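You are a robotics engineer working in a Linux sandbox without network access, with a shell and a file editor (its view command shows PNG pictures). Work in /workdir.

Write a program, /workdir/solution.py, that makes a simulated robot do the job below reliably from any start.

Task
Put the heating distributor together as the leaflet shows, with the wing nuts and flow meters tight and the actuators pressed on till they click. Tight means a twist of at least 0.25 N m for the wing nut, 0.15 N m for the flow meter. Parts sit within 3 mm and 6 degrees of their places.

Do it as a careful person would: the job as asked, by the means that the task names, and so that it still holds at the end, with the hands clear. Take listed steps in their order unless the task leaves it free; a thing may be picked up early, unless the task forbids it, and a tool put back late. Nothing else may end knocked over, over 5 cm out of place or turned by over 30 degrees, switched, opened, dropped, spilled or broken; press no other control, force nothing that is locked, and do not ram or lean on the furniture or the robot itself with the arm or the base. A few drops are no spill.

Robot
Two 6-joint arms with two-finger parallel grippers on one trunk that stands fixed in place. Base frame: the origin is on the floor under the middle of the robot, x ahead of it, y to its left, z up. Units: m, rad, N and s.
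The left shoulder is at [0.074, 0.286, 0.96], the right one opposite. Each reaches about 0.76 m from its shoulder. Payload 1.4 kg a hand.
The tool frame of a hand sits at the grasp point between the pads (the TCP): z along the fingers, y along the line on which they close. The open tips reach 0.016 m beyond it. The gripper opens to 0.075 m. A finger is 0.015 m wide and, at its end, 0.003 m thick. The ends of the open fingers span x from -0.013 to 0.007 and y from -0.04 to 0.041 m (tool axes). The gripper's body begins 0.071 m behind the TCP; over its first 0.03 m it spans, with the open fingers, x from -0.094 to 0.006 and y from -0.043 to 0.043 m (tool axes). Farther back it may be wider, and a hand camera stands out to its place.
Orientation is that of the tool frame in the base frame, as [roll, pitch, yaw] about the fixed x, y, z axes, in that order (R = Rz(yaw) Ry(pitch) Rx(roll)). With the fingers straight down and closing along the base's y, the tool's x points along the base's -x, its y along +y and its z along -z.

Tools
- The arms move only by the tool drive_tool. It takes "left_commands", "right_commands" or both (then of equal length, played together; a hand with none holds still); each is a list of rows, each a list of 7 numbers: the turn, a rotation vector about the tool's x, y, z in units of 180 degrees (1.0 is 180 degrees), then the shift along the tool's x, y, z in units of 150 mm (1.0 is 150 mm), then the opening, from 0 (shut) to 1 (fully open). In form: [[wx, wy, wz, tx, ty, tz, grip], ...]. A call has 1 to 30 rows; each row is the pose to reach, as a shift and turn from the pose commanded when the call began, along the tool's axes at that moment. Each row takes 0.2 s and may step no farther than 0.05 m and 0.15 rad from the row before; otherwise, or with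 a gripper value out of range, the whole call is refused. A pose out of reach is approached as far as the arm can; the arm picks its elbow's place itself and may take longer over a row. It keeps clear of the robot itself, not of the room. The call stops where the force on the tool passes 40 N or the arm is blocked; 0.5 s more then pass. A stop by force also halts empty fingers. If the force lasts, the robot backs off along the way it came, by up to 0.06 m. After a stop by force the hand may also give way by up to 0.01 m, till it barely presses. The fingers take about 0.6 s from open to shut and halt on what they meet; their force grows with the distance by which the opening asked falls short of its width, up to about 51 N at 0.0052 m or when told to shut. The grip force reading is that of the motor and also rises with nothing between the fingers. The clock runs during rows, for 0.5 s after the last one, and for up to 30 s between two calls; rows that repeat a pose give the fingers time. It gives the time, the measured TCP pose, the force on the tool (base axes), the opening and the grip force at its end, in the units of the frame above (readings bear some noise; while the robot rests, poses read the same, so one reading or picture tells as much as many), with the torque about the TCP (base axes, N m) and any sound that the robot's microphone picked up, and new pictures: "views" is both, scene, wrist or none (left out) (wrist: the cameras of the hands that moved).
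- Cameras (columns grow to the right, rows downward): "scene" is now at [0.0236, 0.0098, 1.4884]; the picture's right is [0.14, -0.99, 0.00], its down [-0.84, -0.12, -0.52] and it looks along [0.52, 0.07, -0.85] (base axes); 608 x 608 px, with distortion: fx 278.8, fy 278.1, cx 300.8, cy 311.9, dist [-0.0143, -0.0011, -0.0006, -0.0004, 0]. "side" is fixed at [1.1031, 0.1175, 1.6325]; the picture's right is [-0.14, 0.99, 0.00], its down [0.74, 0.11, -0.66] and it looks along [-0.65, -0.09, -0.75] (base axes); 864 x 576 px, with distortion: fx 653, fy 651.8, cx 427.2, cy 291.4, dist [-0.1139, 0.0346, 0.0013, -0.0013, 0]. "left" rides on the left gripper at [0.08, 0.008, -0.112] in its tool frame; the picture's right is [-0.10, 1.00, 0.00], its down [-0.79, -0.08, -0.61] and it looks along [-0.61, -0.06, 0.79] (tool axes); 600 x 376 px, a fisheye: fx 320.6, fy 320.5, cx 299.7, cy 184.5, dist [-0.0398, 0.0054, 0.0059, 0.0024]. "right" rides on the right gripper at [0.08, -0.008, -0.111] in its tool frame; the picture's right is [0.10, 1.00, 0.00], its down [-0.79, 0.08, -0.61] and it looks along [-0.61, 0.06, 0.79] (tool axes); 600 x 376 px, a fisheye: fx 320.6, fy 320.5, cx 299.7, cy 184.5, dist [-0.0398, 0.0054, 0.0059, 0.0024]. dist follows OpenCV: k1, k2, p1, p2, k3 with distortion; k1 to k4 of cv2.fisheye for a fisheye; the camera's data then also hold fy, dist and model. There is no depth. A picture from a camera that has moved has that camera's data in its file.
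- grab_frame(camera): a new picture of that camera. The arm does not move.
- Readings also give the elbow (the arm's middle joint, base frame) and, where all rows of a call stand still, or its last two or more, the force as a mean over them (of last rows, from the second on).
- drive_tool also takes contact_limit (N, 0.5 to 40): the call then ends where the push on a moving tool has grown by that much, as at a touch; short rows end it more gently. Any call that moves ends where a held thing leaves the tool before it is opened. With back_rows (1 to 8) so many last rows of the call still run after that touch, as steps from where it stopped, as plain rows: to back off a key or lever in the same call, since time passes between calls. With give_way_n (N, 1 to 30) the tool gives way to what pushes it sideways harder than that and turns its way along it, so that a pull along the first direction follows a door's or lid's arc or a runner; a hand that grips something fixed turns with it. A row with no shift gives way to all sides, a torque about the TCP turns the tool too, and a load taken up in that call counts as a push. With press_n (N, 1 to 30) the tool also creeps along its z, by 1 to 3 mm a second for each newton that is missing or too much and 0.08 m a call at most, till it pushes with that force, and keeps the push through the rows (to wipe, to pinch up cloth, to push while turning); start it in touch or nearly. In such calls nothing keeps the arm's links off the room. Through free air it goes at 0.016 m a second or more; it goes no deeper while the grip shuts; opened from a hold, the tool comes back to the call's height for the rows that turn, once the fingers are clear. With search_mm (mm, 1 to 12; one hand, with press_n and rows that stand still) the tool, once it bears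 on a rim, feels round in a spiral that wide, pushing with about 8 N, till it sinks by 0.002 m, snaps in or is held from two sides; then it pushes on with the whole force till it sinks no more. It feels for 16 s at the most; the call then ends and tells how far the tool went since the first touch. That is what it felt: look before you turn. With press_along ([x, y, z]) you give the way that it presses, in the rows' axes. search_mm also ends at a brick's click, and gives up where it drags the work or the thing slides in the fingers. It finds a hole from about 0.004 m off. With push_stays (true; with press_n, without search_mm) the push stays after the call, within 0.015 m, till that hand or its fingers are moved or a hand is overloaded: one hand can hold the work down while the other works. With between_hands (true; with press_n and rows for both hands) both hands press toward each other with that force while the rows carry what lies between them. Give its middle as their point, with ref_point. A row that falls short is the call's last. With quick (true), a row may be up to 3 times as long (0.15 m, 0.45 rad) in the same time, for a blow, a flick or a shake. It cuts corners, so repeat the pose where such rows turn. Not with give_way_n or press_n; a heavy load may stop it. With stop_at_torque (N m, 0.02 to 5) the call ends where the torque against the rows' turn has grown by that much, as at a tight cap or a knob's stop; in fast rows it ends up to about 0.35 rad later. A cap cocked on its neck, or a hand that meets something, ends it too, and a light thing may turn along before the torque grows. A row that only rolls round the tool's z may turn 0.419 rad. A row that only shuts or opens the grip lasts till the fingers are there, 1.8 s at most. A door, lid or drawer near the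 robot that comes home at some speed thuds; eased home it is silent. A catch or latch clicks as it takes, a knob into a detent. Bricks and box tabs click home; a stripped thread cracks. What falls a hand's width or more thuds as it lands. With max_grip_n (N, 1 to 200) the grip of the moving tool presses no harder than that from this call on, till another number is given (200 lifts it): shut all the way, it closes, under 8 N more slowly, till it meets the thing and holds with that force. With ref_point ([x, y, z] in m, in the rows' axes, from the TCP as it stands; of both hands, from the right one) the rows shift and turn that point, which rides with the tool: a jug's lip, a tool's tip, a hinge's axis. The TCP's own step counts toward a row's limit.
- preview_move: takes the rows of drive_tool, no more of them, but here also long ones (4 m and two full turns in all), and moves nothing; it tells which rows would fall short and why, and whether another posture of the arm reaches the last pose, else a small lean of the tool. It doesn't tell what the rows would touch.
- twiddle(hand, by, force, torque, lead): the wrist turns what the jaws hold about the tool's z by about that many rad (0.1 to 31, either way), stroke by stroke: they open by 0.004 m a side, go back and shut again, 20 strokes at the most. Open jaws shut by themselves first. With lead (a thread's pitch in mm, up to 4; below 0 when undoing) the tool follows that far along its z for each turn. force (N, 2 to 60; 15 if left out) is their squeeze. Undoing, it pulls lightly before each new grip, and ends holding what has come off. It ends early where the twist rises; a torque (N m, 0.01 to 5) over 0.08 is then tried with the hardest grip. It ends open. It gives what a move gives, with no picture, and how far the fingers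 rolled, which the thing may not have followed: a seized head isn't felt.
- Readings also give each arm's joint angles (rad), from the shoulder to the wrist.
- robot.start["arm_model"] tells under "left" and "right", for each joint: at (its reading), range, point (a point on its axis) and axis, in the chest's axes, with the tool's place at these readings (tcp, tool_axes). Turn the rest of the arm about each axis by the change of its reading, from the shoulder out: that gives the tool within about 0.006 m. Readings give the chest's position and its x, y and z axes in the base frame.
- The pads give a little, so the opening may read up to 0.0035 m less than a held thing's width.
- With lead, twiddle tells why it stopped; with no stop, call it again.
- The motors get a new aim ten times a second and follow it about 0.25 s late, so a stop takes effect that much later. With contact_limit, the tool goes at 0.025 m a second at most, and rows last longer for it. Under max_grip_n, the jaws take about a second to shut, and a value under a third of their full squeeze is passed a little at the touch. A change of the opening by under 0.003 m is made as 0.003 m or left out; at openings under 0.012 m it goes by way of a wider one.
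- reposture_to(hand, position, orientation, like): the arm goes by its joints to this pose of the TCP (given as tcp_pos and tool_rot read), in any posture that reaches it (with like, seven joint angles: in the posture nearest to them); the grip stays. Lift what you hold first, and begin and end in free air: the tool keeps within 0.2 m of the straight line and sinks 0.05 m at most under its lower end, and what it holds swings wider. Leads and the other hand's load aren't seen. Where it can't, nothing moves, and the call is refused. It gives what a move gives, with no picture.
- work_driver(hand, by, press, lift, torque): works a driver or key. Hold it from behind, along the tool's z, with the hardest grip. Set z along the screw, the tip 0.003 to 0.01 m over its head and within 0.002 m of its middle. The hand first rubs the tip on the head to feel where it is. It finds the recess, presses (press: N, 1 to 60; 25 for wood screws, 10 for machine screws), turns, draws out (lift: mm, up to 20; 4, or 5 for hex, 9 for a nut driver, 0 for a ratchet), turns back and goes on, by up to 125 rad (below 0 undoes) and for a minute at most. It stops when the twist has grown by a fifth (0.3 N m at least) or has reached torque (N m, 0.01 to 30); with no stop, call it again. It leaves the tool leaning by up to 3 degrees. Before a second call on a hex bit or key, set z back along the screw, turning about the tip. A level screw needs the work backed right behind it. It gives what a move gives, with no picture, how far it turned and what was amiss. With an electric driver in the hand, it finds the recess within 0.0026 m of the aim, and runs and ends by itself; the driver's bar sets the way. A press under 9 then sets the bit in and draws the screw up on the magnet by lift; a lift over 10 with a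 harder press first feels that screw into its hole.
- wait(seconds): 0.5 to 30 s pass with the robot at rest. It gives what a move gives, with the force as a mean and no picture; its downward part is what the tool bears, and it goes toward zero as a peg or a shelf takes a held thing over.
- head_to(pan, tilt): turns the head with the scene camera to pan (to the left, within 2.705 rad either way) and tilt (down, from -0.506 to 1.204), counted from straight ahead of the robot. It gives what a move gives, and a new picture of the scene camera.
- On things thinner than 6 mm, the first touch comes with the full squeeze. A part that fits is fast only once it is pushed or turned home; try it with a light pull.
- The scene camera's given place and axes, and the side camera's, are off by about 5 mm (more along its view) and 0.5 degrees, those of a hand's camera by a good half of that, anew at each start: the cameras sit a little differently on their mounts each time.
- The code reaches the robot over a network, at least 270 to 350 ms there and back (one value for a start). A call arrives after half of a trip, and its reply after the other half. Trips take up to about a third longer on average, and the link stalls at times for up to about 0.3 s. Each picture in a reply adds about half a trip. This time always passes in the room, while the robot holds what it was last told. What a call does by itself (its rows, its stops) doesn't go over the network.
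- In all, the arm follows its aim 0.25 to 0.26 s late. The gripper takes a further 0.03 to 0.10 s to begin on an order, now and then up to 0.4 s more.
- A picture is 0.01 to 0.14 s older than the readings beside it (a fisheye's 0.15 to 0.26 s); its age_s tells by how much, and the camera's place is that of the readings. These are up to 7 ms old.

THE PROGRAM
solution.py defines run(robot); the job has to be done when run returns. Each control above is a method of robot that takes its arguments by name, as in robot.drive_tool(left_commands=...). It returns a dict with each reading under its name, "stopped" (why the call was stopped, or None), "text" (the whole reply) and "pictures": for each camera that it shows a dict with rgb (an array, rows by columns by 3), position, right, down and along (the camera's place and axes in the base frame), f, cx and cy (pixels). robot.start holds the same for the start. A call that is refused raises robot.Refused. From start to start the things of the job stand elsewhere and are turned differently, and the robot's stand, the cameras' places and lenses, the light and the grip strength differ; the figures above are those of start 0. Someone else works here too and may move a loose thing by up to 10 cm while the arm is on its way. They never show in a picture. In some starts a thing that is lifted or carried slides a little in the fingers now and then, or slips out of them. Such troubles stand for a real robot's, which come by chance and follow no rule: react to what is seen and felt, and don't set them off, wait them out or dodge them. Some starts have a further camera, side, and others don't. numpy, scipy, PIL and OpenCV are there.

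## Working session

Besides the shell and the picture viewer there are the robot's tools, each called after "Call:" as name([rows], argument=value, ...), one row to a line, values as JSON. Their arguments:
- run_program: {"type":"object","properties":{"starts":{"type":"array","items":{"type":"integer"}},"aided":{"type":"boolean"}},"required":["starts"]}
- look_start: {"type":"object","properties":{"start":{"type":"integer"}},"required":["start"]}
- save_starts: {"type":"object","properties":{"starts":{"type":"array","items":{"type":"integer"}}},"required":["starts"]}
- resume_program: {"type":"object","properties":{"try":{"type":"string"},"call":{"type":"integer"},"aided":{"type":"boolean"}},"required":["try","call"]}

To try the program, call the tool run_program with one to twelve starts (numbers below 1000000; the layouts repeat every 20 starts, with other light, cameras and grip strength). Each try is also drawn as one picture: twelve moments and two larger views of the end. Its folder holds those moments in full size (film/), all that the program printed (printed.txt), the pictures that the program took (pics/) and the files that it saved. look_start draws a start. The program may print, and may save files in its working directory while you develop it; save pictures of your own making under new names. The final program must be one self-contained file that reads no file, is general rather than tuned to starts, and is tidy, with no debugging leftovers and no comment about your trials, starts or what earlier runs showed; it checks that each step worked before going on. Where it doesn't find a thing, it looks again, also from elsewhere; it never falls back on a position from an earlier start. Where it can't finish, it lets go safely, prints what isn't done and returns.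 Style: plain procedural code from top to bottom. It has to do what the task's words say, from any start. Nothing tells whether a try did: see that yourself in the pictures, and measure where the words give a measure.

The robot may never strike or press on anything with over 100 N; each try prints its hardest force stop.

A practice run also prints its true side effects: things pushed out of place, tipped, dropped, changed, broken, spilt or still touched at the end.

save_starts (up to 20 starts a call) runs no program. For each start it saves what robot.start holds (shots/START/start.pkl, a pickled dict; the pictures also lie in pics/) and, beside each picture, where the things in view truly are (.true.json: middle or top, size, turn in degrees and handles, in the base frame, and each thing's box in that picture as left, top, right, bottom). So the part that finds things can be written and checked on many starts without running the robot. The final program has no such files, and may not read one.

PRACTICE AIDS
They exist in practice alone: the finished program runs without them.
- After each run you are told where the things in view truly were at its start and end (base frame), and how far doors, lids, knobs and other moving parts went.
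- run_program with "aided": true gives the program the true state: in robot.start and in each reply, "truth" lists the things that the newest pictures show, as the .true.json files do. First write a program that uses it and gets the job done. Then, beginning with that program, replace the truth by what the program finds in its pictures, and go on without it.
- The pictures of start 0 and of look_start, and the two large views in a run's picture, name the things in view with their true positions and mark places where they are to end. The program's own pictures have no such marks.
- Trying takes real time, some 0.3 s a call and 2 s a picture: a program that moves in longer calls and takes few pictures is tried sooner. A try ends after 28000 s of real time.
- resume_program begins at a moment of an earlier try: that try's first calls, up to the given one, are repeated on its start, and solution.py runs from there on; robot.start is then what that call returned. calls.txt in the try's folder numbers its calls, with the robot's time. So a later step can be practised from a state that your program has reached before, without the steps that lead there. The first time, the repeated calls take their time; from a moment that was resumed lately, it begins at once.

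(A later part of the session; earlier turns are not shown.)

```bash
cd /workdir && cat src/p1_base.py
```

```text
"""Assemble the heating distributor: bars, straps, wing nuts, flow meters, actuators.

Lengths are in metres unless a name or docstring says mm. A pose is a 4x4 matrix in the base frame.
"""
import functools
import itertools
from types import SimpleNamespace

import cv2
import numpy as np
from scipy import ndimage
from scipy.optimize import least_squares
from scipy.spatial import ConvexHull
from scipy.spatial.transform import Rotation

TABLE = 0.74
HANDS = ('left', 'right')
X, Y, Z = np.eye(3)
S = SimpleNamespace()


class Setback(Exception):
    """A step did not work out; the caller looks again and retries."""


def failure(hand, text):
    """A setback for which the hand's last target is to blame, so that the next plan prefers another."""
    S.arm[hand].failures += [S.arm[hand].target] * (S.arm[hand].target is not None)
    return Setback(text)


# ---------------------------------------------------------------- geometry

def unit(v):
    return v / (np.linalg.norm(v, axis=-1, keepdims=True) + 1e-12)


def spin(axis, angle):
    """Rotation matrix about the x (0), y (1) or z (2) axis."""
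    i, j = (axis + 1) % 3, (axis + 2) % 3
    matrix = np.eye(3)
    matrix[i, i] = matrix[j, j] = np.cos(angle)
    matrix[j, i] = np.sin(angle)
    matrix[i, j] = -matrix[j, i]
    return matrix


def pose(position=(0, 0, 0), rotation=np.eye(3)):
    matrix = np.eye(4)
    matrix[:3, :3], matrix[:3, 3] = rotation, position
    return matrix


def inverse(a):
    return pose(-a[:3, :3].T @ a[:3, 3], a[:3, :3].T)


def apply(a, points):
    return np.asarray(points, float) @ a[:3, :3].T + a[:3, 3]


def to_vector(a):
    return np.r_[a[:3, 3], Rotation.from_matrix(a[:3, :3]).as_rotvec()]


def from_vector(v):
    return pose(v[:3], Rotation.from_rotvec(np.array(v[3:], float)).as_matrix())


def lifted(a, height):
    return pose(Z * height) @ a


def backed(a, distance):
    return a @ pose(-Z * distance)


def turned_about(where, centre, angle):
    return pose(centre, spin(2, angle)) @ pose(-centre) @ where


def apart(a, b):
    """Distance and angle between two poses."""
    step = to_vector(inverse(a) @ b)
    return np.linalg.norm(step[:3]), np.linalg.norm(step[3:])


def heading(v):
    return np.arctan2(v[1], v[0])


def levelled(where):
    return pose(np.r_[where[:2, 3], TABLE], spin(2, heading(where[:3, 0])))


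# ---------------------------------------------------------------- arm kinematics
# Joints: base yaw, shoulder, elbow, wrist pitch, wrist yaw, roll.

BASE = {'left': np.array([0.06, 0.3, 0.96]), 'right': np.array([0.06, -0.3, 0.96])}
SIGN = {'left': np.array([-1, 1, 1, 1, -1, -1]), 'right': np.ones(6)}
LOW = np.array([-2.5, -1.535, 0.33, -1.535, -1.535, -2.059])
HIGH = np.array([2.5, 2.059, 3.054, 1.535, 1.535, 2.059])
AXES = (2, 1, 1, 1, 0, 2)
LINKS = np.array([[0.02, 0, 0], [0, 0, 0.264], [-0.06, 0, 0.245], [0, 0, 0.074], [0, 0, 0], [0.044, 0, 0.1663]])
FRICTION = np.array([[-4.8, -24, -20, -15, -13.7, -12], [3.4, 17, 14, 14, 12.7, 10]]) / 1000
STIFFNESS = np.array([80, 80, 80, 10, 10, 10])
BAR_CENTRE, BAR_WEIGHT = np.array([-0.016, 0, 0]), 7.5
BACKLASH = np.array([0.0029, 0.001, 0.0004, 0.0008, 0.0023, 0.0008])


def chain(hand, q):
    """The tool pose, and a point on and the direction of each joint axis."""
    rotation, point, points, axes = S.arm[hand].base[:3, :3], apply(S.arm[hand].base, BASE[hand]), [], []
    for axis, angle, link in zip(AXES, q, LINKS):
        points.append(point)
        axes.append(rotation[:, axis])
        rotation = rotation @ spin(axis, angle)
        point = point + rotation @ link
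    return pose(point, rotation), np.array(points), np.array(axes)


def forward(hand, q):
    return chain(hand, q)[0]


def as_read(hand, q):
    """The tool pose that the robot itself reckons from its motors' angles."""
    return inverse(S.arm[hand].base) @ forward(hand, q)


def offsets(hand, q):
    """By how much the joints stand off their motors' angles: a constant, and the sag under the arm's weight."""
    moments = np.cumsum(([8.5, 5.3, 1.76] * np.sin(np.cumsum(q[1:4]) - [0, 0.24, 0]))[::-1])[::-1]
    return S.arm[hand].offset + np.r_[0, [0.0007, 0.0003, 0.005] * (moments - [7.7, 5.2, 0]), 0, 0]


def solve_many(hand, tools):
    """Joint angles for an array of tool poses; a pose out of reach gets a straight elbow."""
    tools = inverse(S.arm[hand].base) @ tools
    rotation = tools[..., :3, :3]
    wrist = tools[..., :3, 3] - rotation @ LINKS[5] - BASE[hand]
    yaw = np.arctan2(wrist[..., 1], wrist[..., 0])
    ahead = np.cos(yaw) * rotation[..., 0, 2] + np.sin(yaw) * rotation[..., 1, 2]
    aside = np.cos(yaw)[..., None] * rotation[..., 1, :] - np.sin(yaw)[..., None] * rotation[..., 0, :]
    pitch = np.arctan2(ahead, rotation[..., 2, 2]) % (2 * np.pi)
    out = np.hypot(wrist[..., 0], wrist[..., 1]) - LINKS[0, 0] - LINKS[3, 2] * np.sin(pitch)
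    up = wrist[..., 2] - LINKS[3, 2] * np.cos(pitch)
    upper, fore = LINKS[1, 2], np.hypot(LINKS[2, 0], LINKS[2, 2])
    bend = np.arccos(np.clip((out ** 2 + up ** 2 - upper ** 2 - fore ** 2) / (2 * upper * fore), -1, 1))
    shoulder = np.arctan2(out, up) - np.arctan2(fore * np.sin(bend), upper + fore * np.cos(bend))
    elbow = bend + np.arctan2(-LINKS[2, 0], LINKS[2, 2])
    return np.stack([yaw, shoulder, elbow, pitch - shoulder - elbow, -np.arcsin(np.clip(aside[..., 2], -1, 1)),
                     np.arctan2(aside[..., 0], aside[..., 1])], -1)


def solve_joints(hand, tool, margin=0.0):
    """Joint angles that reach a tool pose and stay `margin` inside their limits, or None."""
    q = solve_many(hand, tool)
    return q if slack(hand, q) >= margin else None


def slack(hand, q):
    """How far the joints are from their limits, as the motors read them; 0.01 m of spare reach counts as 0.1 rad."""
    read = q - S.arm[hand].offset
    return np.minimum(np.minimum(read - LOW, HIGH - read).min(-1), 0.64 * (read[..., 2] - 0.24) ** 2)


def pointing(azimuth, tilt=0.0, roll=0.0):
    """Tool rotation with the fingers down, tipped towards an azimuth; at no roll the camera trails."""
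    return spin(2, azimuth) @ spin(1, -tilt) @ spin(2, roll) @ np.diag([-1.0, 1, -1])


def bearing(hand, point):
    return heading(point - BASE[hand])


def radius(hand, point):
    return np.linalg.norm((point - BASE[hand])[:2])


# ---------------------------------------------------------------- moving the arms
# A joint stops short of its aim by its friction and yields to loads, so the aims run ahead of the path.

def begin(robot):
    S.robot, S.reply, S.things, S.arm, S.balance = robot, robot.start, [], {}, {}
    S.random, S.head, S.blanks, S.snapped = np.random.default_rng(0), np.eye(4), [], False
    for hand in HANDS:
        S.arm[hand] = SimpleNamespace(offset=np.zeros(6), base=np.eye(4), mount=np.eye(4), side=np.zeros(6),
                                      lag=FRICTION.copy(), aim=None, width=0.075, load=None, hold=None, taken=None,
                                      weight=0.0, target=None, failures=[])
        take_over(hand)


def jacobian(hand, q, point):
    _, points, axes = chain(hand, q)
    return np.hstack([np.cross(axes, point - points), axes]).T


def readings(hand):
    """The motors' angles, refined by the steadier reading of the tool's pose."""
    q = SIGN[hand] * (np.array(S.reply[hand + '_joint angles'])[[0, 1, 3, 4, 5, 6]] - [0, 0, 0, 0, np.pi / 2, 0])
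    tool, weight = as_read(hand, q), np.repeat([8.0, 1.5], 3)
    turn = Rotation.from_euler('xyz', S.reply[hand + '_tool_rot']) * Rotation.from_matrix(tool[:3, :3].T)
    miss = weight * np.r_[S.reply[hand + '_tcp_pos'] - tool[:3, 3], turn.as_rotvec()]
    effect = weight[:, None] * jacobian(hand, q, forward(hand, q)[:3, 3])
    return q + np.linalg.solve(effect.T @ effect + 0.2 * np.eye(6), effect.T @ miss)


def joints(hand):
    q = readings(hand)
    return q + offsets(hand, q) - BACKLASH * S.arm[hand].side


def tool_pose(hand):
    return forward(hand, joints(hand))


def opening(hand):
    return S.reply[hand + '_opening']


def take_over(hand):
    """Command the pose that the arm has, so that its aim is known again."""
    S.arm[hand].aim = readings(hand)
    tool = as_read(hand, S.arm[hand].aim)
    try:
        S.reply = S.robot.reposture_to(hand=hand, position=tool[:3, 3].tolist(), like=list(S.reply[hand + '_joint angles']),
                                       orientation=Rotation.from_matrix(tool[:3, :3]).as_euler('xyz').tolist())
    except S.robot.Refused:
        pass


def drive(hand, aims, width=None, **options):
    """Send motor aims as rows. Returns whether all of them were played."""
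    arm = S.arm[hand]
    steps = [] if width is None or abs(width - arm.width) < 0.001 else [arm.aim]
    arm.width = arm.width if width is None else float(np.clip(width, 0, 0.075))
    for before, after in zip([arm.aim] + list(aims), aims):
        distance, angle = apart(forward(hand, before), forward(hand, after))
        count = int(max(distance / 0.04, angle / 0.125, np.abs(after - before).max() / 0.2)) + 1
        steps += list(np.linspace(before, after, count + 1)[1:])
    for first in range(0, len(steps), 30):
        part, start = steps[first:first + 30], inverse(forward(hand, arm.aim))
        rows = [np.r_[to_vector(start @ forward(hand, q))[[3, 4, 5, 0, 1, 2]], arm.width] for q in part]
        rows = np.array(rows) / [np.pi, np.pi, np.pi, 0.15, 0.15, 0.15, 0.075]
        S.reply = S.robot.drive_tool(**{hand + '_commands': rows.tolist()}, **options)
        arm.aim = part[-1]
        done = not S.reply['stopped'] and 'out of reach' not in S.reply['text']
        S.snapped |= 'snap' in S.reply['text'] or 'click' in S.reply['text']
        slipped = 'left the tool' in (S.reply['stopped'] or '')
        if not done:
            take_over(hand)
        if arm.load and not arm.width and (slipped or opening(hand) < 0.003):
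            lost, arm.load, arm.weight = arm.load, None, 0
            lost.pose, lost.seen = fallen(lost.kind, tool_pose(hand) @ arm.hold), 1.0
            raise Setback('the %s slipped from the fingers' % lost.kind)
        if not done:
            return False
    return True


def aim_for(hand, q, lead, push=0.0):
    """The aim that brings the joints to `q` from the side `lead`, bearing the load and pushing down (per joint, in N)."""
    arm, tool = S.arm[hand], forward(hand, q)
    aim = q - offsets(hand, q) + arm.lag.mean(0) + lead * (arm.lag[1] - arm.lag[0]) / 2
    aim += BACKLASH * np.where(lead == 0, arm.side, lead) - push * jacobian(hand, q, tool[:3, 3])[2] / STIFFNESS
    if arm.weight:
        aim += arm.weight * jacobian(hand, q, apply(tool @ arm.hold, BAR_CENTRE))[2] / STIFFNESS
    return np.clip(aim, LOW + 0.01, HIGH - 0.01)


def follow(hand, path, width=None, free=True, push=0.0, pushing=False):
    """Move through joint positions, one row each. A free move teaches how far the joints lag.

    A push builds up over the first rows, unless the hand is pushing already.
    """
    arm = S.arm[hand]
    before = readings(hand)
    start = last = joints(hand)
    lead, side, aims = np.zeros(6), arm.side, []
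    for q in path:
        moving = np.abs(q - last) > 0.0011
        lead, last = np.where(moving, np.sign(q - last), lead), np.where(moving, q, last)
        aims += [] if aims or pushing else [aim_for(hand, start, 0.7 * lead)]
        aims.append(aim_for(hand, q, lead, push * (1 if pushing else min(1, len(aims) / min(len(path), 4)))))
    done = drive(hand, aims + aims[-1:], width)
    moved = readings(hand) - before
    arm.side = np.where(np.abs(np.array(path) - start).max(0) > 0.03, lead, np.clip(side + moved / BACKLASH, -1, 1))
    if free and done:
        miss = np.clip(path[-1] - joints(hand), -0.02, 0.02)
        arm.lag = np.clip(arm.lag + 0.4 * miss * [lead < 0, lead > 0], FRICTION - 0.02, FRICTION + 0.02)
    return done


def straight(hand, start, goal, stride=0.01):
    """Joint positions along a straight line of the tool, or None."""
    distance, angle = apart(start, goal)
    count = int(max(distance / stride, angle / (6 * stride))) + 1
    step = to_vector(inverse(start) @ goal)
    path = [solve_joints(hand, start @ from_vector(step * k / count)) for k in range(1, count + 1)]
    return None if any(q is None for q in path) else path


def shift(hand, goal, stride=0.01, **options):
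    path = straight(hand, tool_pose(hand), goal, stride)
    if path is None:
        raise failure(hand, 'the %s arm cannot go straight to its goal' % hand)
    return follow(hand, path, **options)


def settle(hand, goal, point, way, within, slop=(0.004, 0.03)):
    """Bring a point of the tool frame onto the line along `way` through its goal.

    The last millimetres are left to the wrist, which sticks least. `slop` is the error along the line and the
    angle that may remain.
    """
    across = np.eye(3) - np.outer(way, way)
    for attempt in range(7):
        q = joints(hand)
        tool = forward(hand, q)
        miss = apply(goal, point) - apply(tool, point)
        rough = abs(miss @ way) > slop[0] or apart(tool, goal)[1] > slop[1] or np.linalg.norm(across @ miss) > 0.005
        if rough and attempt < 3:
            shift(hand, goal, 0.005)
        elif np.linalg.norm(across @ miss) > within:
            effect = across @ jacobian(hand, q, apply(tool, point))[:3, 3:5]
            q[3:5] += np.linalg.solve(effect.T @ effect + 1e-4 * np.eye(2), effect.T @ miss)
            follow(hand, [q])
        else:
            break


def set_jaws(hand, width, force=200):
    """Open or shut the fingers, with the joints slack."""
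    drive(hand, [aim_for(hand, joints(hand), np.zeros(6))] * 2, width, max_grip_n=force)
```

```bash
cd /workdir && cat src/p7_skills.py
```

```text
# ---------------------------------------------------------------- picking and placing

def fitting(base, seats, entry, rest, turns, play, pushes, grip):
    """How a kind is fitted: on what, where, how far above its seat it enters and first comes to rest, into how many
    equal turns its symmetry is split, how far off it still goes in, with what pushes, and how hard it is held."""
    return SimpleNamespace(**locals())


FITTINGS = {'red bar': fitting('stand', [(0, 0.055, 0.067)], 0.02, 0, 1, 0.0025, (2, 5, 8), 200),
            'blue bar': fitting('stand', [(0, -0.055, 0.067)], 0.02, 0, 1, 0.0025, (2, 5, 8), 200),
            'strap': fitting('stand', [(x, 0, 0.0735) for x in (-0.105, 0.105)], 0.0205, 0, 2, 0.0013, (0.5, 2.5), 200),
            'nut': fitting('stand', [(x, 0, 0.0895) for x in (-0.105, 0.105)], 0.0165, 0.008, 24, 0.0011, (1, 3), 30),
            'meter': fitting('red bar', [(x, 0, 0.018) for x in (0, -0.05, 0.05)], 0.01, 0.005, 24, 0.0011, (1, 3), 40),
            'actuator': fitting('blue bar', [(x, 0, 0.017) for x in (0, -0.05, 0.05)], 0.011, 0.001, 24, 0.0011, (1.5, 4), 40)}


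def base_of(kind):
    return things_of(FITTINGS[kind].base)[0]


def put_in_place(kinds):
    for kind in kinds:
        for thing in things_of(kind):
            if thing.place is not None:
                thing.pose = base_of(kind).pose @ thing.place


def locate_stand(view, kind):
    """Refit the stand together with the bars that lie in it, and then the bar that carries a kind."""
    stand = things_of('stand')[0]
    members = [(stand, np.eye(4))] + [(bar, bar.place) for bar in things_of(*BARS) if bar.place is not None]
    sightings = [(view, thing.shape, relative, scene_around(view, thing, S.arm[view.camera].load)) for thing, relative in members]
    found = fit(sightings, levelled(stand.pose), (0.006, 0.006, 0.004, 0.015, 0.015, 0.03))
    say('stand', round(found.share, 2), found.hits, err(stand.pose, found.pose), mm(np.sqrt(np.diag(found.spread))))
    if found.share < 0.4:
        guess = match_at(view, gains(view, *[thing for thing, _ in members]), 'stand', middle(stand), 0.1)[1]
        moved = fit(sightings, guess, (0.01, 0.01, 0.004, 0.015, 0.015, 0.06), (16, 12, 8, 5, 3, 2, 2))
        found = moved if moved.share > 0.55 and moved.hits > 1.5 * found.hits + 40 else found
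    stand.pose = found.pose
    put_in_place(FITTINGS)
    if base_of(kind) is not stand:
        bar = base_of(kind)
        bar.pose = fit_thing(view, bar, (0.001, 0.0007, 0.0005, 0.002, 0.002, 0.003), (4, 3, 2, 2)).pose
        say('bar', err(stand.pose @ bar.place, bar.pose))
        put_in_place([kind])


def locate_load(view):
    """Refit what the hand holds: close to how it was taken, unless the picture shows that it has slid."""
    arm = S.arm[view.camera]
    thing = arm.load
    sighting = (view, thing.shape, arm.taken, scene_around(view, thing))
    doubt = np.array([0.001, 0.0005, 0.001, 0.008, 0.008 if thing.kind in SMALL else 0.03, 0.008])
    found = fit([sighting], view.tool, doubt, (8, 5, 3, 2, 2))
    slid = fit([sighting], view.tool, doubt * [4, 1.5, 4, 2, 10, 2], (20, 16, 12, 8, 5, 3, 2, 2))
    say('load', round(found.share, 2), found.hits, err(np.eye(4), inverse(view.tool) @ found.pose), 'slid', round(slid.share, 2), slid.hits, err(np.eye(4), inverse(view.tool) @ slid.pose))
    if slid.share > max(0.45, found.share + 0.15) and slid.hits > found.hits:
        thing.pose = slid.pose @ arm.taken
        arm.taken = inverse(view.tool) @ thing.pose
    else:
        thing.pose = found.pose @ arm.taken
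    arm.hold = inverse(view.tool) @ centred(view, thing.kind, thing.pose)
    if apart(view.tool @ arm.hold, thing.pose)[0] > 0.003:
        arm.taken = arm.taken @ inverse(thing.pose) @ view.tool @ arm.hold


def approach(hand, thing, relative, width, stages):
    """Bring the hand to a pose in a loose thing's frame, looking before each stage: (distance left, tolerance)."""
    known = thing.pose = settled(thing.kind, thing.pose)
    travel(hand, solve_many(hand, backed(known @ relative, 0.04)), width=width)
    for distance, within in stages:
        view, thing.pose = look(hand), known
        there = track(view, thing)
        snap(view, 'locate')
        if not there:
            thing.seen = 1.0
            S.blanks.append(middle(thing))
            raise failure(hand, 'the %s is not where it was' % thing.kind)
        if np.any(apart(known @ relative, thing.pose @ relative) > np.array([0.012, 0.2])):
            thing.seen = 0.1 if posture_of(thing.kind, thing.pose) != posture_of(thing.kind, known) else 1.0
            raise Setback('the %s does not lie as expected' % thing.kind)
        goal = thing.pose @ relative
        settle(hand, backed(goal, distance), 0.01 * Z, goal[:3, 2], within, (0.002 + distance / 5, 0.04))


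def pick(plan, thing):
    hand, grasp, arm = plan.hand, plan.grasp, S.arm[plan.hand]
    stages = [(0.018, 0.002), (0, 0.001)] + ([(0, 0.0006)] if thing.kind == 'nut' and grasp.width > 0.03 else [])
    approach(hand, thing, plan.turn @ grasp.tool, plan.width, stages)
    say('at grasp', err(np.eye(4), inverse(thing.pose @ plan.turn @ grasp.tool) @ tool_pose(hand)))
    arm.hold = inverse(tool_pose(hand)) @ thing.pose @ plan.turn
    set_jaws(hand, 0, FITTINGS[thing.kind].grip)
    say('closed', opening(hand), S.reply[hand + '_grasp_force'], force(hand))
    if opening(hand) < 0.003 or not grasp.rough and abs(opening(hand) - grasp.width) > 0.004:
        set_jaws(hand, plan.width)
        thing.seen = 1.0
        S.blanks.append(middle(thing))
        raise failure(hand, 'the fingers missed the ' + thing.kind)
    arm.hold = arm.taken = pose((0, -(arm.hold @ grasp.tool)[1, 3], 0)) @ arm.hold
    arm.load, arm.weight = thing, BAR_WEIGHT * (thing.kind in BARS)
    shift(hand, lifted(tool_pose(hand), 0.035), 0.006)
    if grasp.fits:
        view = look(hand)
        locate_load(view)
        snap(view, 'held')
        arm.taken = arm.hold


def nod(hand, rise, push=0.0):
    """Raise or lower the hand by the shoulder alone, so that the other joints stay as they are."""
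    q, shoulder = joints(hand), np.eye(6)[1]
    turn = rise / jacobian(hand, q, forward(hand, q)[:3, 3])[2, 1]
    follow(hand, [q + shoulder * turn * k / 4 for k in range(1, 5)], free=False, push=push * shoulder)


def lower(hand, depth, pushes):
    """Nod down by `depth`, leaning on what is in the way with one push after another. Returns whether it got there."""
    goal = tool_pose(hand)[2, 3] - depth
    for push in pushes:
        nod(hand, goal - tool_pose(hand)[2, 3], push)
        say('  lower', push, mm(tool_pose(hand)[2, 3] - goal), S.reply[hand + '_ft_force'])
        if tool_pose(hand)[2, 3] < goal + 0.002:
            return True
    return False


def withdraw(hand):
    """Take the hand a little way back, or else up."""
    for goal in (backed(tool_pose(hand), 0.035), lifted(tool_pose(hand), 0.035)):
        path = straight(hand, tool_pose(hand), goal, 0.008)
        if path and follow(hand, path):
            return


def release(hand, extra=0.011):
    arm = S.arm[hand]
    thing, arm.weight = arm.load, 0
    thing.pose = tool_pose(hand) @ arm.hold
    set_jaws(hand, 0, FITTINGS[thing.kind].grip)
    set_jaws(hand, opening(hand) + extra)
    arm.load = None
    withdraw(hand)


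def lay(hand, where, rest):
    """Leave the load on the table at a pose, from which it settles to another."""
    arm = S.arm[hand]
    thing, tool = arm.load, where @ inverse(arm.hold)
    travel(hand, solve_many(hand, lifted(tool, 0.03)))
    shift(hand, lifted(tool, 0.003), 0.005, free=False)
    lower(hand, tool_pose(hand)[2, 3] - tool[2, 3] + 0.005, (2, 5) if thing.kind in BARS else (1,))
    release(hand, ROLLING_ROOM if thing.kind in BARS and apart(where, rest)[1] > 0.1 else 0.011)
    thing.pose, thing.seen = rest, 1.0
    say('laid', near(thing))


def put_aside(hand):
    """Leave the load on a free place of the table, or else on whatever is below it."""
    arm = S.arm[hand]
    thing, grasp = arm.load, new_grasp(inverse(arm.hold), opening(hand), 0)
    stops = stopovers(thing, tool_pose(hand)[:3, 3], None)
    costs = way_costs(thing, np.array([stop[0] for stop in stops]), slice(0, 0), hand, grasp) + [stop[1] for stop in stops]
    for k in np.argsort(costs)[:min(300, np.isfinite(costs).sum())]:
        if lies_free(thing, stops[k][0]) and room_for(hand, grasp, thing, stops[k][0], grasp.width + 0.011) >= 0:
            return lay(hand, stops[k][0], stops[k][2])
    for _ in range(10):
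        if not lower(hand, 0.02, (2,)):
            break
    release(hand)
    thing.pose, thing.seen = fallen(thing.kind, thing.pose), 1.0


def nudges(thing, where):
    """Ways to move a thing with a fingertip, on top of it or behind it: (cost, start, stroke, push, the thing's shift)."""
    points, found = apply(where, load_points(thing.kind)), []
    top, raised = points[points[:, 2] > points[:, 2].max() - 0.001].mean(0), points[points[:, 2] > points[:, 2].min() + 0.005]
    for way in np.array([spin(2, angle)[:, 0] for angle in np.arange(24) * np.pi / 12]):
        rolling = np.linalg.norm(np.cross(way, where[:3, 2])) if thing.kind in SMALL[1:] else 0
        behind = np.r_[top[:2], points[:, 2].min() + 0.005] - way * (((top - points) @ way).max() + 0.014)
        for start, length, push in ((top, 0.06 - 0.045 * rolling ** 2, 3), (behind, 0.06, 0), (behind, 0.035, 0)):
            rooms = [gap(raised + way * length * k / 4, 0, [thing], 0.04, 0) for k in range(5)]
            if min(rooms) > min(0.004, rooms[0] - 0.001) and on_map(S.table, top + way * length) > 0.04 + 0.05 * rolling:
                nearer = [max(0.5, min(radius(hand, point) for hand in HANDS)) for point in (top, top + way * length)]
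                cost = 100 * (nearer[1] - nearer[0] + rooms[0] - rooms[-1]) + (2 * rolling if push else 1)
                found.append((cost, start, way * (length + 0.012 * (not push)), push, way * length))
    return found


def drag(thing):
    """Bring a thing that cannot be taken nearer or into the open with the shut fingertips. Returns whether it could."""
    where, options = settled(thing.kind, thing.pose), []
    attitudes = np.radians(list(itertools.product(range(-120, 121, 15), range(0, 73, 6), (0, 45, -45, 90, -90, 105, -105))))
    for hand in HANDS if thing.kind not in BARS else ():
        rotations = np.array([pointing(bearing(hand, middle(thing)) + swing, tilt, roll) for swing, tilt, roll in attitudes])
        lowest = [-0.001, 0, 0.015] - np.clip(4 * rotations[:, 2], -1, 1) * [0.0065, 0.003, 0]
        hands = np.array([pose(-rotation @ corner, rotation) for rotation, corner in zip(rotations, lowest)])
        awkward = 0.5 * np.abs(attitudes[:, 0]) + attitudes[:, 1] + np.abs(np.cos(attitudes[:, 2]))
        for cost, start, stroke, push, moved in nudges(thing, where):
            tools = pose(start) @ hands
            costs = cost + awkward + 2 * np.maximum(reach_cost(hand, tools, 0.03), reach_cost(hand, pose(stroke) @ tools, 0.03))
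            options += [(costs[k], hand, tools[k], stroke, push, moved) for k in np.argsort(costs)[:200] if np.isfinite(costs[k])]
    for _, hand, tool, stroke, push, moved in sorted(options, key=lambda option: option[0]):
        stages = [(pose(stroke * k / 4) @ tool, [thing] * bool(k or push)) for k in range(5)] + [(backed(tool, 0.025), [])]
        if all(arm_gap(hand, solve_many(hand, stage), 0, left_out) > 0.001 for stage, left_out in stages):
            say('drag', thing.kind, hand, tilts(tool), push, mm(stroke))
            relative = inverse(where) @ lifted(tool, 0.007 * bool(push))
            approach(hand, thing, relative, 0, [(0.01, 0.002), (0, 0.0015)])
            tool, thing.seen = lifted(thing.pose @ relative, -0.007 * bool(push)), 1.0
            path = straight(hand, tool, pose(stroke) @ tool, 0.004)
            if path is None:
                raise failure(hand, 'the %s is out of reach' % thing.kind)
            follow(hand, [solve_many(hand, tool)] * 4, free=False, push=push)
            follow(hand, path, free=False, push=push, pushing=True)
            nod(hand, 0.03)
            thing.pose = pose(moved) @ thing.pose
            say('dragged', near(thing))
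            return True
    return False


# ---------------------------------------------------------------- bringing a part into its seat

def height_over(hand, where):
    """How far the load is above a pose on its base."""
    arm = S.arm[hand]
    return (tool_pose(hand) @ arm.hold)[2, 3] - (base_of(arm.load.kind).pose @ where)[2, 3]


def hover(hand, entry, looks):
    """Hold the load just over a pose on its base, on the arc that the shoulder takes.

    Gives where that arc arrives on the pose's level, in the base's frame.
    """
    arm, kind = S.arm[hand], S.arm[hand].load.kind
    tip = Z * 0.012 * (kind == 'strap')
    for _ in range(looks):
        view = look(hand)
        locate_stand(view, kind)
        locate_load(view)
        snap(view, 'hover')
        point, target = apply(arm.hold, tip), apply(base_of(kind).pose @ entry, tip)
        way = unit(jacobian(hand, joints(hand), target)[:3, 1])
        goal = pose(0.005 * way / way[2]) @ base_of(kind).pose @ entry @ inverse(arm.hold)
        before = apply(tool_pose(hand), point)
        say('hover', err(tool_pose(hand) @ arm.hold, goal @ arm.hold), near(arm.load))
        settle(hand, goal, point, way, FITTINGS[kind].play / 2, (0.003, 0.035))
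        if np.linalg.norm(apply(tool_pose(hand), point) - before) < 0.003:
            break
    now = apply(tool_pose(hand), point)
    return apply(inverse(base_of(kind).pose), now + way * (target[2] - now[2]) / way[2])


def enter(hand, seat):
    """Bring the load over its seat and feel it in, trying the likeliest spot that is left each time."""
    arm, kind = S.arm[hand], S.arm[hand].load.kind
    fits = FITTINGS[kind]
    entry = lifted(seat, fits.entry)
    travel(hand, solve_many(hand, lifted(base_of(kind).pose @ entry, 0.018) @ inverse(arm.hold)))
    if kind == 'meter':
        hover(hand, pose(0.008 * Y) @ entry, 2)
        lower(hand, height_over(hand, entry) + 0.008, fits.pushes)
        say('rim at', mm(height_over(hand, entry)), near(arm.load))
        entry = lifted(entry, np.clip(height_over(hand, entry), -0.006, 0.006))
        nod(hand, 0.006)
    spots = np.stack(np.meshgrid(*[np.arange(-0.006, 0.0061, 0.0003)] * 2, [0]), -1)[:, :, 0]
    across = spots @ (inverse(base_of(kind).pose) @ tool_pose(hand))[:3, 1]
    distance = np.linalg.norm(spots, axis=-1)
    chance = np.exp(-0.5 * ((distance / 0.0017) ** 2 + (across / 0.0011) ** 2)) + 0.05 * np.exp(-0.5 * (distance / 0.003) ** 2)
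    for attempt in range(6 if kind in BARS else 24):
        aim = spots.reshape(-1, 3)[ndimage.gaussian_filter(chance, fits.play / 0.0005, mode='constant').argmax()]
        landing = hover(hand, pose(aim) @ entry, 2 if attempt else 4) - entry[:3, 3]
        inside = lower(hand, height_over(hand, entry) + min(0.008, fits.entry - fits.rest - 0.0005), fits.pushes)
        say('PECK', kind, attempt, mm(aim[:2]), mm(landing[:2]), inside, mm(height_over(hand, entry)), where_truly(hand, seat))
        if inside:
            return
        chance *= 1 - 0.85 * np.exp(-(np.linalg.norm((spots - landing)[..., :2], axis=-1) / fits.play) ** 4)
        nod(hand, 0.005 - height_over(hand, entry))
    raise failure(hand, 'the %s does not go into its seat' % kind)


def set_down(hand, seat):
    """Take the load, which has entered its seat, all the way down and let go."""
    fits = FITTINGS[S.arm[hand].load.kind]
    rest = lifted(seat, fits.rest)
    if fits.entry - fits.rest > 0.012:
        shift(hand, lifted(tool_pose(hand), -height_over(hand, rest) - 0.002), 0.004, free=False)
    if not fits.rest or height_over(hand, rest) > 0.003:
        lower(hand, height_over(hand, rest) + 0.002, fits.pushes[:2])
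    release(hand)


def check_place(hand, thing):
    """Make sure by pictures that a thing sits where it was put; if not, it counts as loose again."""
    for roll in (None, 0, 1.5, -1.5):
        view = look(hand) if roll is None else look_at(middle(thing), roll, 0.24)
        if view:
            place, thing.place = thing.place, None
            locate_stand(view, thing.kind)
            thing.place, thing.pose = place, base_of(thing.kind).pose @ place
            found = confirm(view, gains(view, thing), thing, thing.pose)
            off = to_vector(inverse(thing.pose) @ found.pose)
            snap(view, 'placed')
            say('PLACED', thing.kind, '%.2f %.2f %d' % (found.share, found.score, found.hits), mm(off[:3]), deg(off[3:]), near(thing))
            limit = [0.004] * 3 + [0.15, 0.15, 4] if thing.kind in SMALL else [0.0022, 0.003, 0.003, 0.04, 0.06, 0.08]
            if found.share > 0.4 and found.hits > 20 and (np.abs(off) < limit).all():
                thing.place = place @ pose(off[:3] * [1, 0.5, 0] * (thing.kind in BARS))
                return
    thing.place, thing.pose, thing.seen = None, found.pose, 1.0 if found.rating < 1 else 0.2
    raise Setback('the %s does not sit right' % thing.kind)
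```

```bash
cd /workdir && cat src/p9_job.py && cat exp.py
```

```text
# ---------------------------------------------------------------- the job

def loose(*kinds):
    """The parts of some kinds that are not yet on the stand, the nearest first."""
    return sorted((thing for thing in things_of(*kinds) if thing.place is None),
                  key=lambda thing: min(radius(hand, middle(thing)) for hand in HANDS))


def open_seats(kind):
    """The poses that a part may have in a seat not yet taken; on a bar, in the seat that is next."""
    fits = FITTINGS[kind]
    taken = [thing.place[:2, 3] for thing in things_of(kind) if thing.place is not None]
    seats = [seat for seat in fits.seats if all(np.linalg.norm(other - seat[:2]) > 0.02 for other in taken)]
    return [pose(seat, spin(2, 2 * np.pi * k / fits.turns)) for seat in (seats[:1] if fits.base in BARS else seats)
            for k in range(fits.turns)]


def goals_for(kind):
    return [base_of(kind).pose @ lifted(seat, FITTINGS[kind].rest) for seat in open_seats(kind)]


def make_sure_of(thing):
    doubtful = thing.seen == 1 or thing.kind in BARS and posture_of(thing.kind, thing.pose)
    if doubtful and not inspect(thing):
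        find_again(thing)


def move_aside(thing, shunned):
    """Lay a loose thing down well away from some points. Returns whether there was a way to do so."""
    make_sure_of(thing)
    plan = plan_carry(thing, [], shunned)
    if plan:
        say('aside', thing.kind, plan.hand, plan.grasp.rough, plan.goal[:3, 3])
        pick(plan, thing)
        lay(plan.hand, plan.goal, plan.rest)
        make_sure_of(thing)
    return plan is not None


def gap_between(thing, other, rise=0.0):
    """The room between another thing and one that is lifted straight up by `rise`."""
    points = np.vstack([apply(lifted(thing.pose, up), load_points(thing.kind)) for up in np.arange(0, rise + 0.01, 0.02)])
    return spare(other.shape, apply(inverse(other.pose), points), np.zeros(len(points)), 0.15)


def free_up(thing):
    """Make a thing that cannot be taken easier to get at: move a neighbour away, or drag it."""
    far = min(radius(hand, middle(thing)) for hand in HANDS) > 0.6
    if far and drag(thing):
        return
    for other in sorted(loose('strap', *SMALL), key=lambda other: gap_between(thing, other)):
        if other not in [thing] + thing.evicted and gap_between(thing, other) < 0.09:
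            if move_aside(other, apply(thing.pose, load_points(thing.kind))):
                thing.evicted.append(other)
                return
    if far or not drag(thing):
        raise Setback('there is no way to take the ' + thing.kind)


def hemmed_in(thing, coming):
    """Whether the parts that are to come onto the stand would make a loose thing hard to take."""
    real, S.things = S.things, things_of(*FIXTURES) + coming + [thing]
    where, distance = settled(thing.kind, thing.pose), min(gap_between(thing, other, 0.08) for other in coming)
    ways = sum(grasp.cost < 2 and reach_cost(hand, where @ grasp.tool) < 1 and room_for(hand, grasp, thing, where, grasp.width + 0.018) > 0.004
               for hand in HANDS for grasp in grasps(thing.kind, posture_of(thing.kind, where)))
    S.things = real
    return distance < 0.012 or distance < 0.13 and ways < 2


def clear_the_way():
    """Move away the small parts that the bars would put out of the hands' reach."""
    stand, real, S.things = things_of('stand')[0], S.things, []
    coming = [add_thing(kind, stand.pose @ pose(seat)) for kind in BARS + ('strap',) for seat in FITTINGS[kind].seats]
    coming += [add_thing('meter', coming[0].pose @ pose(seat)) for seat in FITTINGS['meter'].seats]
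    S.things, shunned = real, np.vstack([apply(other.pose, load_points(other.kind)) for other in coming])
    for thing in loose('strap', *SMALL):
        for _ in range(8):
            make_sure_of(thing)
            if not hemmed_in(thing, coming) or move_aside(thing, shunned) or not drag(thing):
                break


def fetch(kind):
    """Take up a part of a kind, so that it can be fitted. Gives the hand and the seat."""
    queue = loose(kind)
    for _ in range(10):
        for thing in queue:
            make_sure_of(thing)
            plan = plan_carry(thing, goals_for(kind))
            if plan:
                break
        else:
            free_up(queue[0])
            continue
        say('plan', kind, plan.hand, plan.steps, 'rough' * plan.grasp.rough, round(plan.grasp.width, 3), mm(plan.grasp.tool[:3, 3]).round(), deg(np.arcsin(plan.grasp.tool[2, 1])) * (kind == 'strap'), tilts(thing.pose @ plan.turn @ plan.grasp.tool), '->', tilts(plan.goal @ plan.grasp.tool), plan.goal[:3, 3], round(float(plan.cost), 1))
        seat = min(open_seats(kind), key=lambda seat: sum(apart(base_of(kind).pose @ seat, plan.goal)))
        pick(plan, thing)
        if plan.steps == 1:
            return plan.hand, seat
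        lay(plan.hand, plan.goal, plan.rest)
        queue.sort(key=lambda other: other is not thing)
    raise Setback('the %s does not come to hand' % kind)


def put_on(kind):
    """Bring one more part of a kind into a seat."""
    hand, seat = fetch(kind)
    thing, rest, S.snapped = S.arm[hand].load, lifted(seat, FITTINGS[kind].rest), False
    try:
        enter(hand, seat)
        set_down(hand, seat)
    except Setback:
        if S.arm[hand].load or np.linalg.norm((middle(thing) - centre_of(thing.shape, base_of(kind).pose @ seat))[:2]) > 0.012:
            raise
        recover()
    thing.place, thing.pose = rest, base_of(kind).pose @ rest
    if kind != 'nut':
        check_place(hand, thing)


def recover():
    """After a setback: put down what is still held, let go of anything else, and take the hands back."""
    for hand in HANDS:
        if S.arm[hand].load:
            put_aside(hand)
            continue
        if S.arm[hand].width < 0.003:
            set_jaws(hand, opening(hand) + 0.02)
        if travel_gap(hand, joints(hand)) < 0.012:
            withdraw(hand)


def persevere(step, attempts):
    """Carry out a step, starting it afresh after each setback."""
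    for attempt in range(attempts):
        try:
            if attempt:
                recover()
            return step()
        except (Setback, S.robot.Refused) as trouble:
            say('SETBACK', trouble)
            last = trouble
    raise Setback(str(last))


def fit_one(kind):
    """Put a part on and make it fast, going on from where an earlier attempt got to."""
    if all(thing.done or thing.place is None for thing in things_of(kind)):
        put_on(kind)
    thing = next(thing for thing in things_of(kind) if thing.place is not None and not thing.done)
    if kind in THREADS:
        screw(thing)
    elif kind == 'actuator':
        press(thing)
    thing.done = True
    say('DONE', kind, near(thing))
    checkpoint('%s%d' % (kind.split()[0], sum(thing.done for thing in things_of(kind))))


def run(robot):
    begin(robot)
    try:
        persevere(get_bearings, 2)
        checkpoint('cal')
        persevere(clear_the_way, 6)
        for kind, fits in FITTINGS.items():
            fits.seats = order_seats(kind) if fits.base in BARS else fits.seats
            while sum(thing.done for thing in things_of(kind)) < len(fits.seats):
                persevere(lambda: fit_one(kind), 12)
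    except Setback as trouble:
        print('Stopped:', trouble)
    try:
        persevere(lambda: [recover(), park('left'), park('right')], 3)
    except Setback as trouble:
        print('The hands are not parked:', trouble)
    for kind, fits in FITTINGS.items():
        missing = len(fits.seats) - sum(thing.done for thing in things_of(kind))
        if missing:
            print('Not done: %d of %d %s parts' % (missing, len(fits.seats), kind))
def main(robot):
    global begin,get_bearings,clear_the_way,checkpoint
    AIDED[0]=1
    if RESUME:
        begin=lambda r:None; get_bearings=lambda:None
        if any(t.place is not None for t in S.things): clear_the_way=lambda:None
    job(robot)
```

```bash
cd /workdir && cat src/p3c_find.py
```

```text
# ---------------------------------------------------------------- finding things

ON_SIDE = np.array([[0, 0, 1], [1, 0, 0], [0, 1, 0.0]])
BARS, SMALL, FIXTURES = ('red bar', 'blue bar'), ('nut', 'meter', 'actuator'), ('stand', 'leaflet', 'rest', 'holder')
# For each kind: how many there are, the stuff and size of the patch that marks one, and how far off its middle may be.
KINDS = {'stand': (1, BLUE, 0.03, 0.07), 'leaflet': (1, WHITE, 0.09, 0.12), 'red bar': (1, BRASS, 0.05, 0.12),
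         'blue bar': (1, BRASS, 0.05, 0.12), 'rest': (1, BEECH, 0.05, 0.06), 'holder': (1, BEECH, 0.03, 0.035),
         'strap': (2, STEEL, 0.015, 0.05), 'actuator': (3, WHITE, 0.013, 0.015), 'meter': (3, RED, 0.008, 0.014),
         'nut': (2, STEEL, 0.008, 0.012)}
CELL = 0.003
GROUND = np.stack(np.meshgrid(np.arange(0.1, 0.95, CELL), np.arange(-0.7, 1.0, CELL), [TABLE], indexing='ij'), -1)[:, :, 0]


@functools.lru_cache(None)
def postures(kind):
    """The rotations in which a thing comes to rest, the usual one first."""
    if kind in BARS:
        return [np.eye(3), spin(0, np.pi / 2), spin(0, -np.pi / 2)]
    if kind == 'nut':
        return [ON_SIDE, np.eye(3), spin(1, 0.48) @ ON_SIDE, ON_SIDE @ spin(2, 0.3), ON_SIDE @ spin(2, -0.3)]
    if kind in SMALL:
        return [ON_SIDE, np.eye(3)] + [spin(0, np.pi)] * (kind == 'actuator')
    return [np.eye(3)] + [spin(1, np.pi), spin(1, np.pi / 2)] * (kind == 'strap')


def posture_of(kind, where):
    return int(np.argmax([rotation[2] @ where[2, :3] for rotation in postures(kind)]))


def ground_level(kind, point):
    """Height of what carries a thing at a point."""
    for base, height in [('rest', 0.01)] if kind in BARS else [('stand', 0.018), ('rest', 0.004), ('holder', 0.022)]:
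        for thing in things_of(base) if kind not in FIXTURES else []:
            if (np.abs(apply(inverse(thing.pose), point)) < thing.shape.high)[:2].all():
                return TABLE + height
    return TABLE


def set_on(form, rotation, centre, level):
    """Pose of a turned shape that stands on a level with its middle over a point."""
    return pose(np.r_[(centre - rotation @ (form.low + form.high) / 2)[:2], level - (form.triangles @ rotation[2]).min()], rotation)


def laid(kind, centre, azimuth, posture=0):
    return set_on(SHAPES[kind], spin(2, azimuth) @ postures(kind)[posture], centre, ground_level(kind, centre))


def settled(kind, where):
    """The pose of rest nearest to a pose, if there is one close by."""
    posture = posture_of(kind, where)
    rest = laid(kind, centre_of(SHAPES[kind], where), heading(where[:3, :3] @ postures(kind)[posture][0]), posture)
    return rest if np.all(apart(rest, where) < np.array([0.008, 0.2])) else where


def fallen(kind, where):
    """A guess at where a thing lies that fell from a pose."""
    return laid(kind, centre_of(SHAPES[kind], where), heading(where[:3, 2 if kind in SMALL else 0]))


def from_above(view, picture, height=0.0):
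    """A picture laid out over the cells of the ground."""
    points = GROUND + Z * height
    return cv2.remap(picture, pixels(view, points).astype(np.float32), None, cv2.INTER_LINEAR) * in_frame(view, points, 1)


def on_map(cells, points):
    index = np.rint((points[..., :2] - GROUND[0, 0, :2]) / CELL).astype(int).clip(0, np.array(cells.shape) - 1)
    return cells[index[..., 0], index[..., 1]]


def opened(cells, size):
    return ndimage.maximum_filter(ndimage.minimum_filter(cells, round(size / CELL)), round(size / CELL))


def map_table(view):
    """Note for each cell of the ground how far inside the table's front and left edges it lies."""
    wood = from_above(view, matches(view)[WOOD])

    def profile(direction, cells):
        depth = GROUND @ direction - (GROUND[cells] @ direction).min()
        return depth, np.bincount((depth[cells] / CELL).astype(int), wood[cells] - 0.12)

    def rise(turn):
        return ndimage.gaussian_filter1d(profile(spin(2, turn)[:, 0], near)[1], 2, order=1, mode='nearest')

    near = (np.linalg.norm(GROUND[..., :2] - [0.3, 0], axis=-1) < 0.6) & (GROUND[..., 0] < 0.6)
    turn = max(np.arange(-0.3, 0.31, 0.01), key=lambda angle: rise(angle).max())
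    behind = profile(spin(2, turn)[:, 0], near)[0] - CELL * rise(turn).argmax() - 0.011
    along, amount = profile(spin(2, turn)[:, 1], (behind > 0) & (behind < 0.55))
    fall = ndimage.gaussian_filter1d(amount, 2, order=1) * (np.abs(np.arange(len(amount)) - np.cumsum(amount).argmax()) < 18)
    S.table = np.minimum(behind, CELL * fall.argmin() - along)


def patches(view, gain, kind, count):
    """Where patches of a kind's stuff and size lie on the table within the arms' work, the clearest first."""
    _, stuff, size, _ = KINDS[kind]
    above = from_above(view, gain[stuff].clip(0, 1) ** 3, min(0.1, SHAPES[kind].high[2]) / 2)
    clear = ndimage.gaussian_filter(above, size / CELL) - ndimage.gaussian_filter(above, 2.5 * size / CELL)
    peaks = (clear == ndimage.maximum_filter(clear, int(3 * size / CELL))) & (clear > 0.003) & (S.table > (-0.05 if kind in BARS else 0.003))
    spots = GROUND[peaks][np.argsort(-clear[peaks])]
    spots = spots[spots[:, 0] < (0.95 if kind == 'leaflet' else 0.88)]
    for stand in things_of('stand'):
        spots = spots[np.abs(spots[:, 1] - stand.pose[1, 3]) < {'leaflet': 0.3, 'holder': 0.45}.get(kind, 0.62)]
    for leaflet in things_of('leaflet'):
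        inside = apply(inverse(leaflet.pose), spots)
        spots = spots[(np.abs(inside[:, 0]) > 0.22) | (inside[:, 1] < 0.005)]
    return list(spots[:count]) + [middle(bar) for bar in things_of(*BARS) if kind in BARS and bar.place is None]


def match_at(view, gain, kind, centre, reach, ways=(0,)):
    """The best (score, pose) of a kind near a point, in any heading."""
    count = 64 if kind in BARS else 18 if kind in SMALL else 32
    guesses = [laid(kind, centre, 2 * np.pi * k / count, posture) for k in range(count) for posture in ways]
    guesses = [guess for guess in guesses if kind != 'leaflet' or guess[0, 1] > 0.85]
    return search(view, gain, SHAPES[kind], guesses, reach, 2 * np.pi / count)


def candidates(view, kind, count, ways=(0,), left_out=()):
    """Distinct (score, pose) pairs of a kind in a picture, the best first."""
    gain, kept = gains(view, *left_out), []
    found = [match_at(view, gain, kind, spot, KINDS[kind][3], ways) for spot in patches(view, gain, kind, count)]
    for score, where in sorted(found, key=lambda pair: -pair[0]):
        if all(np.linalg.norm(centre_of(SHAPES[kind], where) - centre_of(SHAPES[kind], other)) > 0.02 for _, other in kept):
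            kept.append((score, where))
    return kept


def survey(view):
    """Take stock of the table from the head's picture."""
    map_table(view)
    for kind in ('stand', 'leaflet'):
        thing = add_thing(kind, candidates(view, kind, 3)[0][1])
        thing.pose = fit_thing(view, thing, (0.01, 0.01, 1e-4, 1e-4, 1e-4, 0.06), (6, 4, 3, 2, 2)).pose
    for _ in BARS:
        found = [(*pair, kind) for kind in BARS if not things_of(kind) for pair in candidates(view, kind, 3, range(3))]
        _, where, kind = max(found, key=lambda entry: entry[0])
        add_thing(kind, where)
    beneath = [levelled(bar.pose) @ pose((0, y, 0)) for bar in things_of(*BARS) for y in (-0.044, 0.044)]
    add_thing('rest', search(view, gains(view), SHAPES['rest'], beneath, 0.01, 0.1)[1])
    for kind in ('holder', 'strap', 'actuator', 'meter', 'nut'):
        for _, where in candidates(view, kind, KINDS[kind][0] + 5)[:KINDS[kind][0]]:
            add_thing(kind, where)


def map_clutter(view):
    """Note for each cell of the ground how far it is from anything, and anything big, that is no part of this job."""
    foreign = from_above(view, np.float32((gains(view)[:HAND].max(0) > 0.5) & (matches(view)[WOOD] < 0.25))) > 0.5
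    S.bare = CELL * ndimage.distance_transform_edt(~opened(foreign & (S.table > 0.01), 0.012))
    pieces = ndimage.label(opened(~opened(~foreign, 0.015) & (S.table > 0), 0.033))[0]
    S.clutter = CELL * ndimage.distance_transform_edt((pieces == 0) | (np.bincount(pieces.ravel())[pieces] * CELL ** 2 < 0.003))


def in_sight(view, thing, where):
    """The share of a thing at a pose that a picture would show."""
    points = apply(where, load_points(thing.kind))[::3]
    sight = points - view.pose[:3, 3]
    hidden = cast(scene_around(view, thing), view.pose[:3, 3], unit(sight))[0] < np.linalg.norm(sight, axis=1) - 0.008
    return np.mean(in_frame(view, points) & ~hidden)


def confirm(view, gain, thing, guess):
    """Fit a thing that rests at about a guessed pose, and rate the fit; 1 or more is convincing."""
    up = np.abs(guess[2, :3])
    doubt = np.r_[0.004 - 0.002 * up, (0.045 if thing.kind in BARS else 0.015) + 0.08 * up]
    found = fit_thing(view, thing, doubt, (8, 5, 3, 2, 2), guess)
    found.pose = centred(view, thing.kind, found.pose)
    found.score = slide(view, gain, thing.shape, found.pose, 0, 1)[0] / max(0.45, in_sight(view, thing, found.pose)) ** 0.3
    found.rating = min(found.share / 0.4, found.hits / 22, found.score / (0.1 if thing.kind in BARS else 0.3),
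                       (found.share + found.score) / (0.8 if thing.kind in BARS else 1))
    return found


def track(view, thing):
    """Refit a thing in a close picture, as far as it shows. Returns whether it may still lie about where it was."""
    gain, shown = gains(view, thing), in_sight(view, thing, thing.pose)
    found = confirm(view, gain, thing, thing.pose)
    if found.rating < 1.2 and shown > 0.4:
        guesses = [turned_about(thing.pose, middle(thing), turn) for turn in (-0.15, 0, 0.15)]
        starts = [search(view, gain, thing.shape, guesses, 0.01, 0.15)[1]]
        starts += [match_at(view, gain, 'nut', middle(thing), 0.02, [way])[1] for way in range(5) if thing.kind == 'nut']
        other = max((confirm(view, gain, thing, start) for start in starts), key=lambda other: other.share + other.score)
        found = other if other.rating > 0.7 and other.share + other.score > found.share + found.score + 0.2 else found
    say('track', thing.kind, '%.2f %.2f %d' % (found.share, found.score, found.hits), 'shown %.2f' % shown, posture_of(thing.kind, found.pose), err(thing.pose, found.pose))
    clear = found.rating >= 0.7 or found.share > 0.4 and found.hits > 22 and found.score > 0.08
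    if clear:
        thing.pose = found.pose
    return clear or shown < 0.35 or found.rating > 0.55


def locate(view, thing):
    """Find a loose thing in a hand's picture, in any posture. Returns whether it lies there, or close by."""
    gain, centre, reach = gains(view, thing), middle(thing), max(0.025, KINDS[thing.kind][3])
    found = confirm(view, gain, thing, settled(thing.kind, thing.pose))
    spots = [centre] + [spot for spot in patches(view, gain, thing.kind, 4) if 0.02 < np.linalg.norm((spot - centre)[:2]) < 0.15]
    for spot, way in itertools.product(spots, range(len(postures(thing.kind)))):
        if found.rating < 1.3 or spot is centre and (thing.kind == 'nut' or thing.seen == 1 and way == 0):
            other = confirm(view, gain, thing, match_at(view, gain, thing.kind, spot, reach, [way])[1])
            if other.rating >= 1 and (found.rating < 1 or other.share + other.score > found.share + found.score + 0.03):
                found = other
    found.rating -= 0.1 * sum(np.linalg.norm(centre_of(thing.shape, found.pose) - blank) < 0.015 for blank in S.blanks)
    say('locate', thing.kind, '%.2f %.2f %d' % (found.share, found.score, found.hits), posture_of(thing.kind, found.pose), err(thing.pose, found.pose))
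    if found.rating >= 1:
        thing.pose, thing.seen = found.pose, np.linalg.norm(found.pose[:3, 3] - view.pose[:3, 3])
    return found.rating >= 1


def observe(view, *left_out):
    """Refit the loose things that a hand's picture shows better than earlier ones did."""
    for rest in things_of('rest'):
        if np.linalg.norm(middle(rest) - view.pose[:3, 3]) < 0.36 and in_frame(view, apply(rest.pose, rest.shape.corners)).mean() > 0.7:
            found = fit_thing(view, rest, (0.006, 0.006, 0.001, 0.004, 0.004, 0.03), (14, 10, 8, 5, 3, 2, 2))
            say('rest', round(found.share, 2), found.hits, err(rest.pose, found.pose))
            rest.pose = levelled(found.pose) if found.share > 0.45 and found.hits > 35 else rest.pose
    for thing in things_of('holder', 'strap', *BARS, *SMALL):
        distance = np.linalg.norm(middle(thing) - view.pose[:3, 3])
        if thing.place is None and thing not in left_out + (S.arm[view.camera].load,):
            if distance < min(0.4, thing.seen - 0.03) and in_sight(view, thing, thing.pose) > 0.8:
                locate(view, thing)
```

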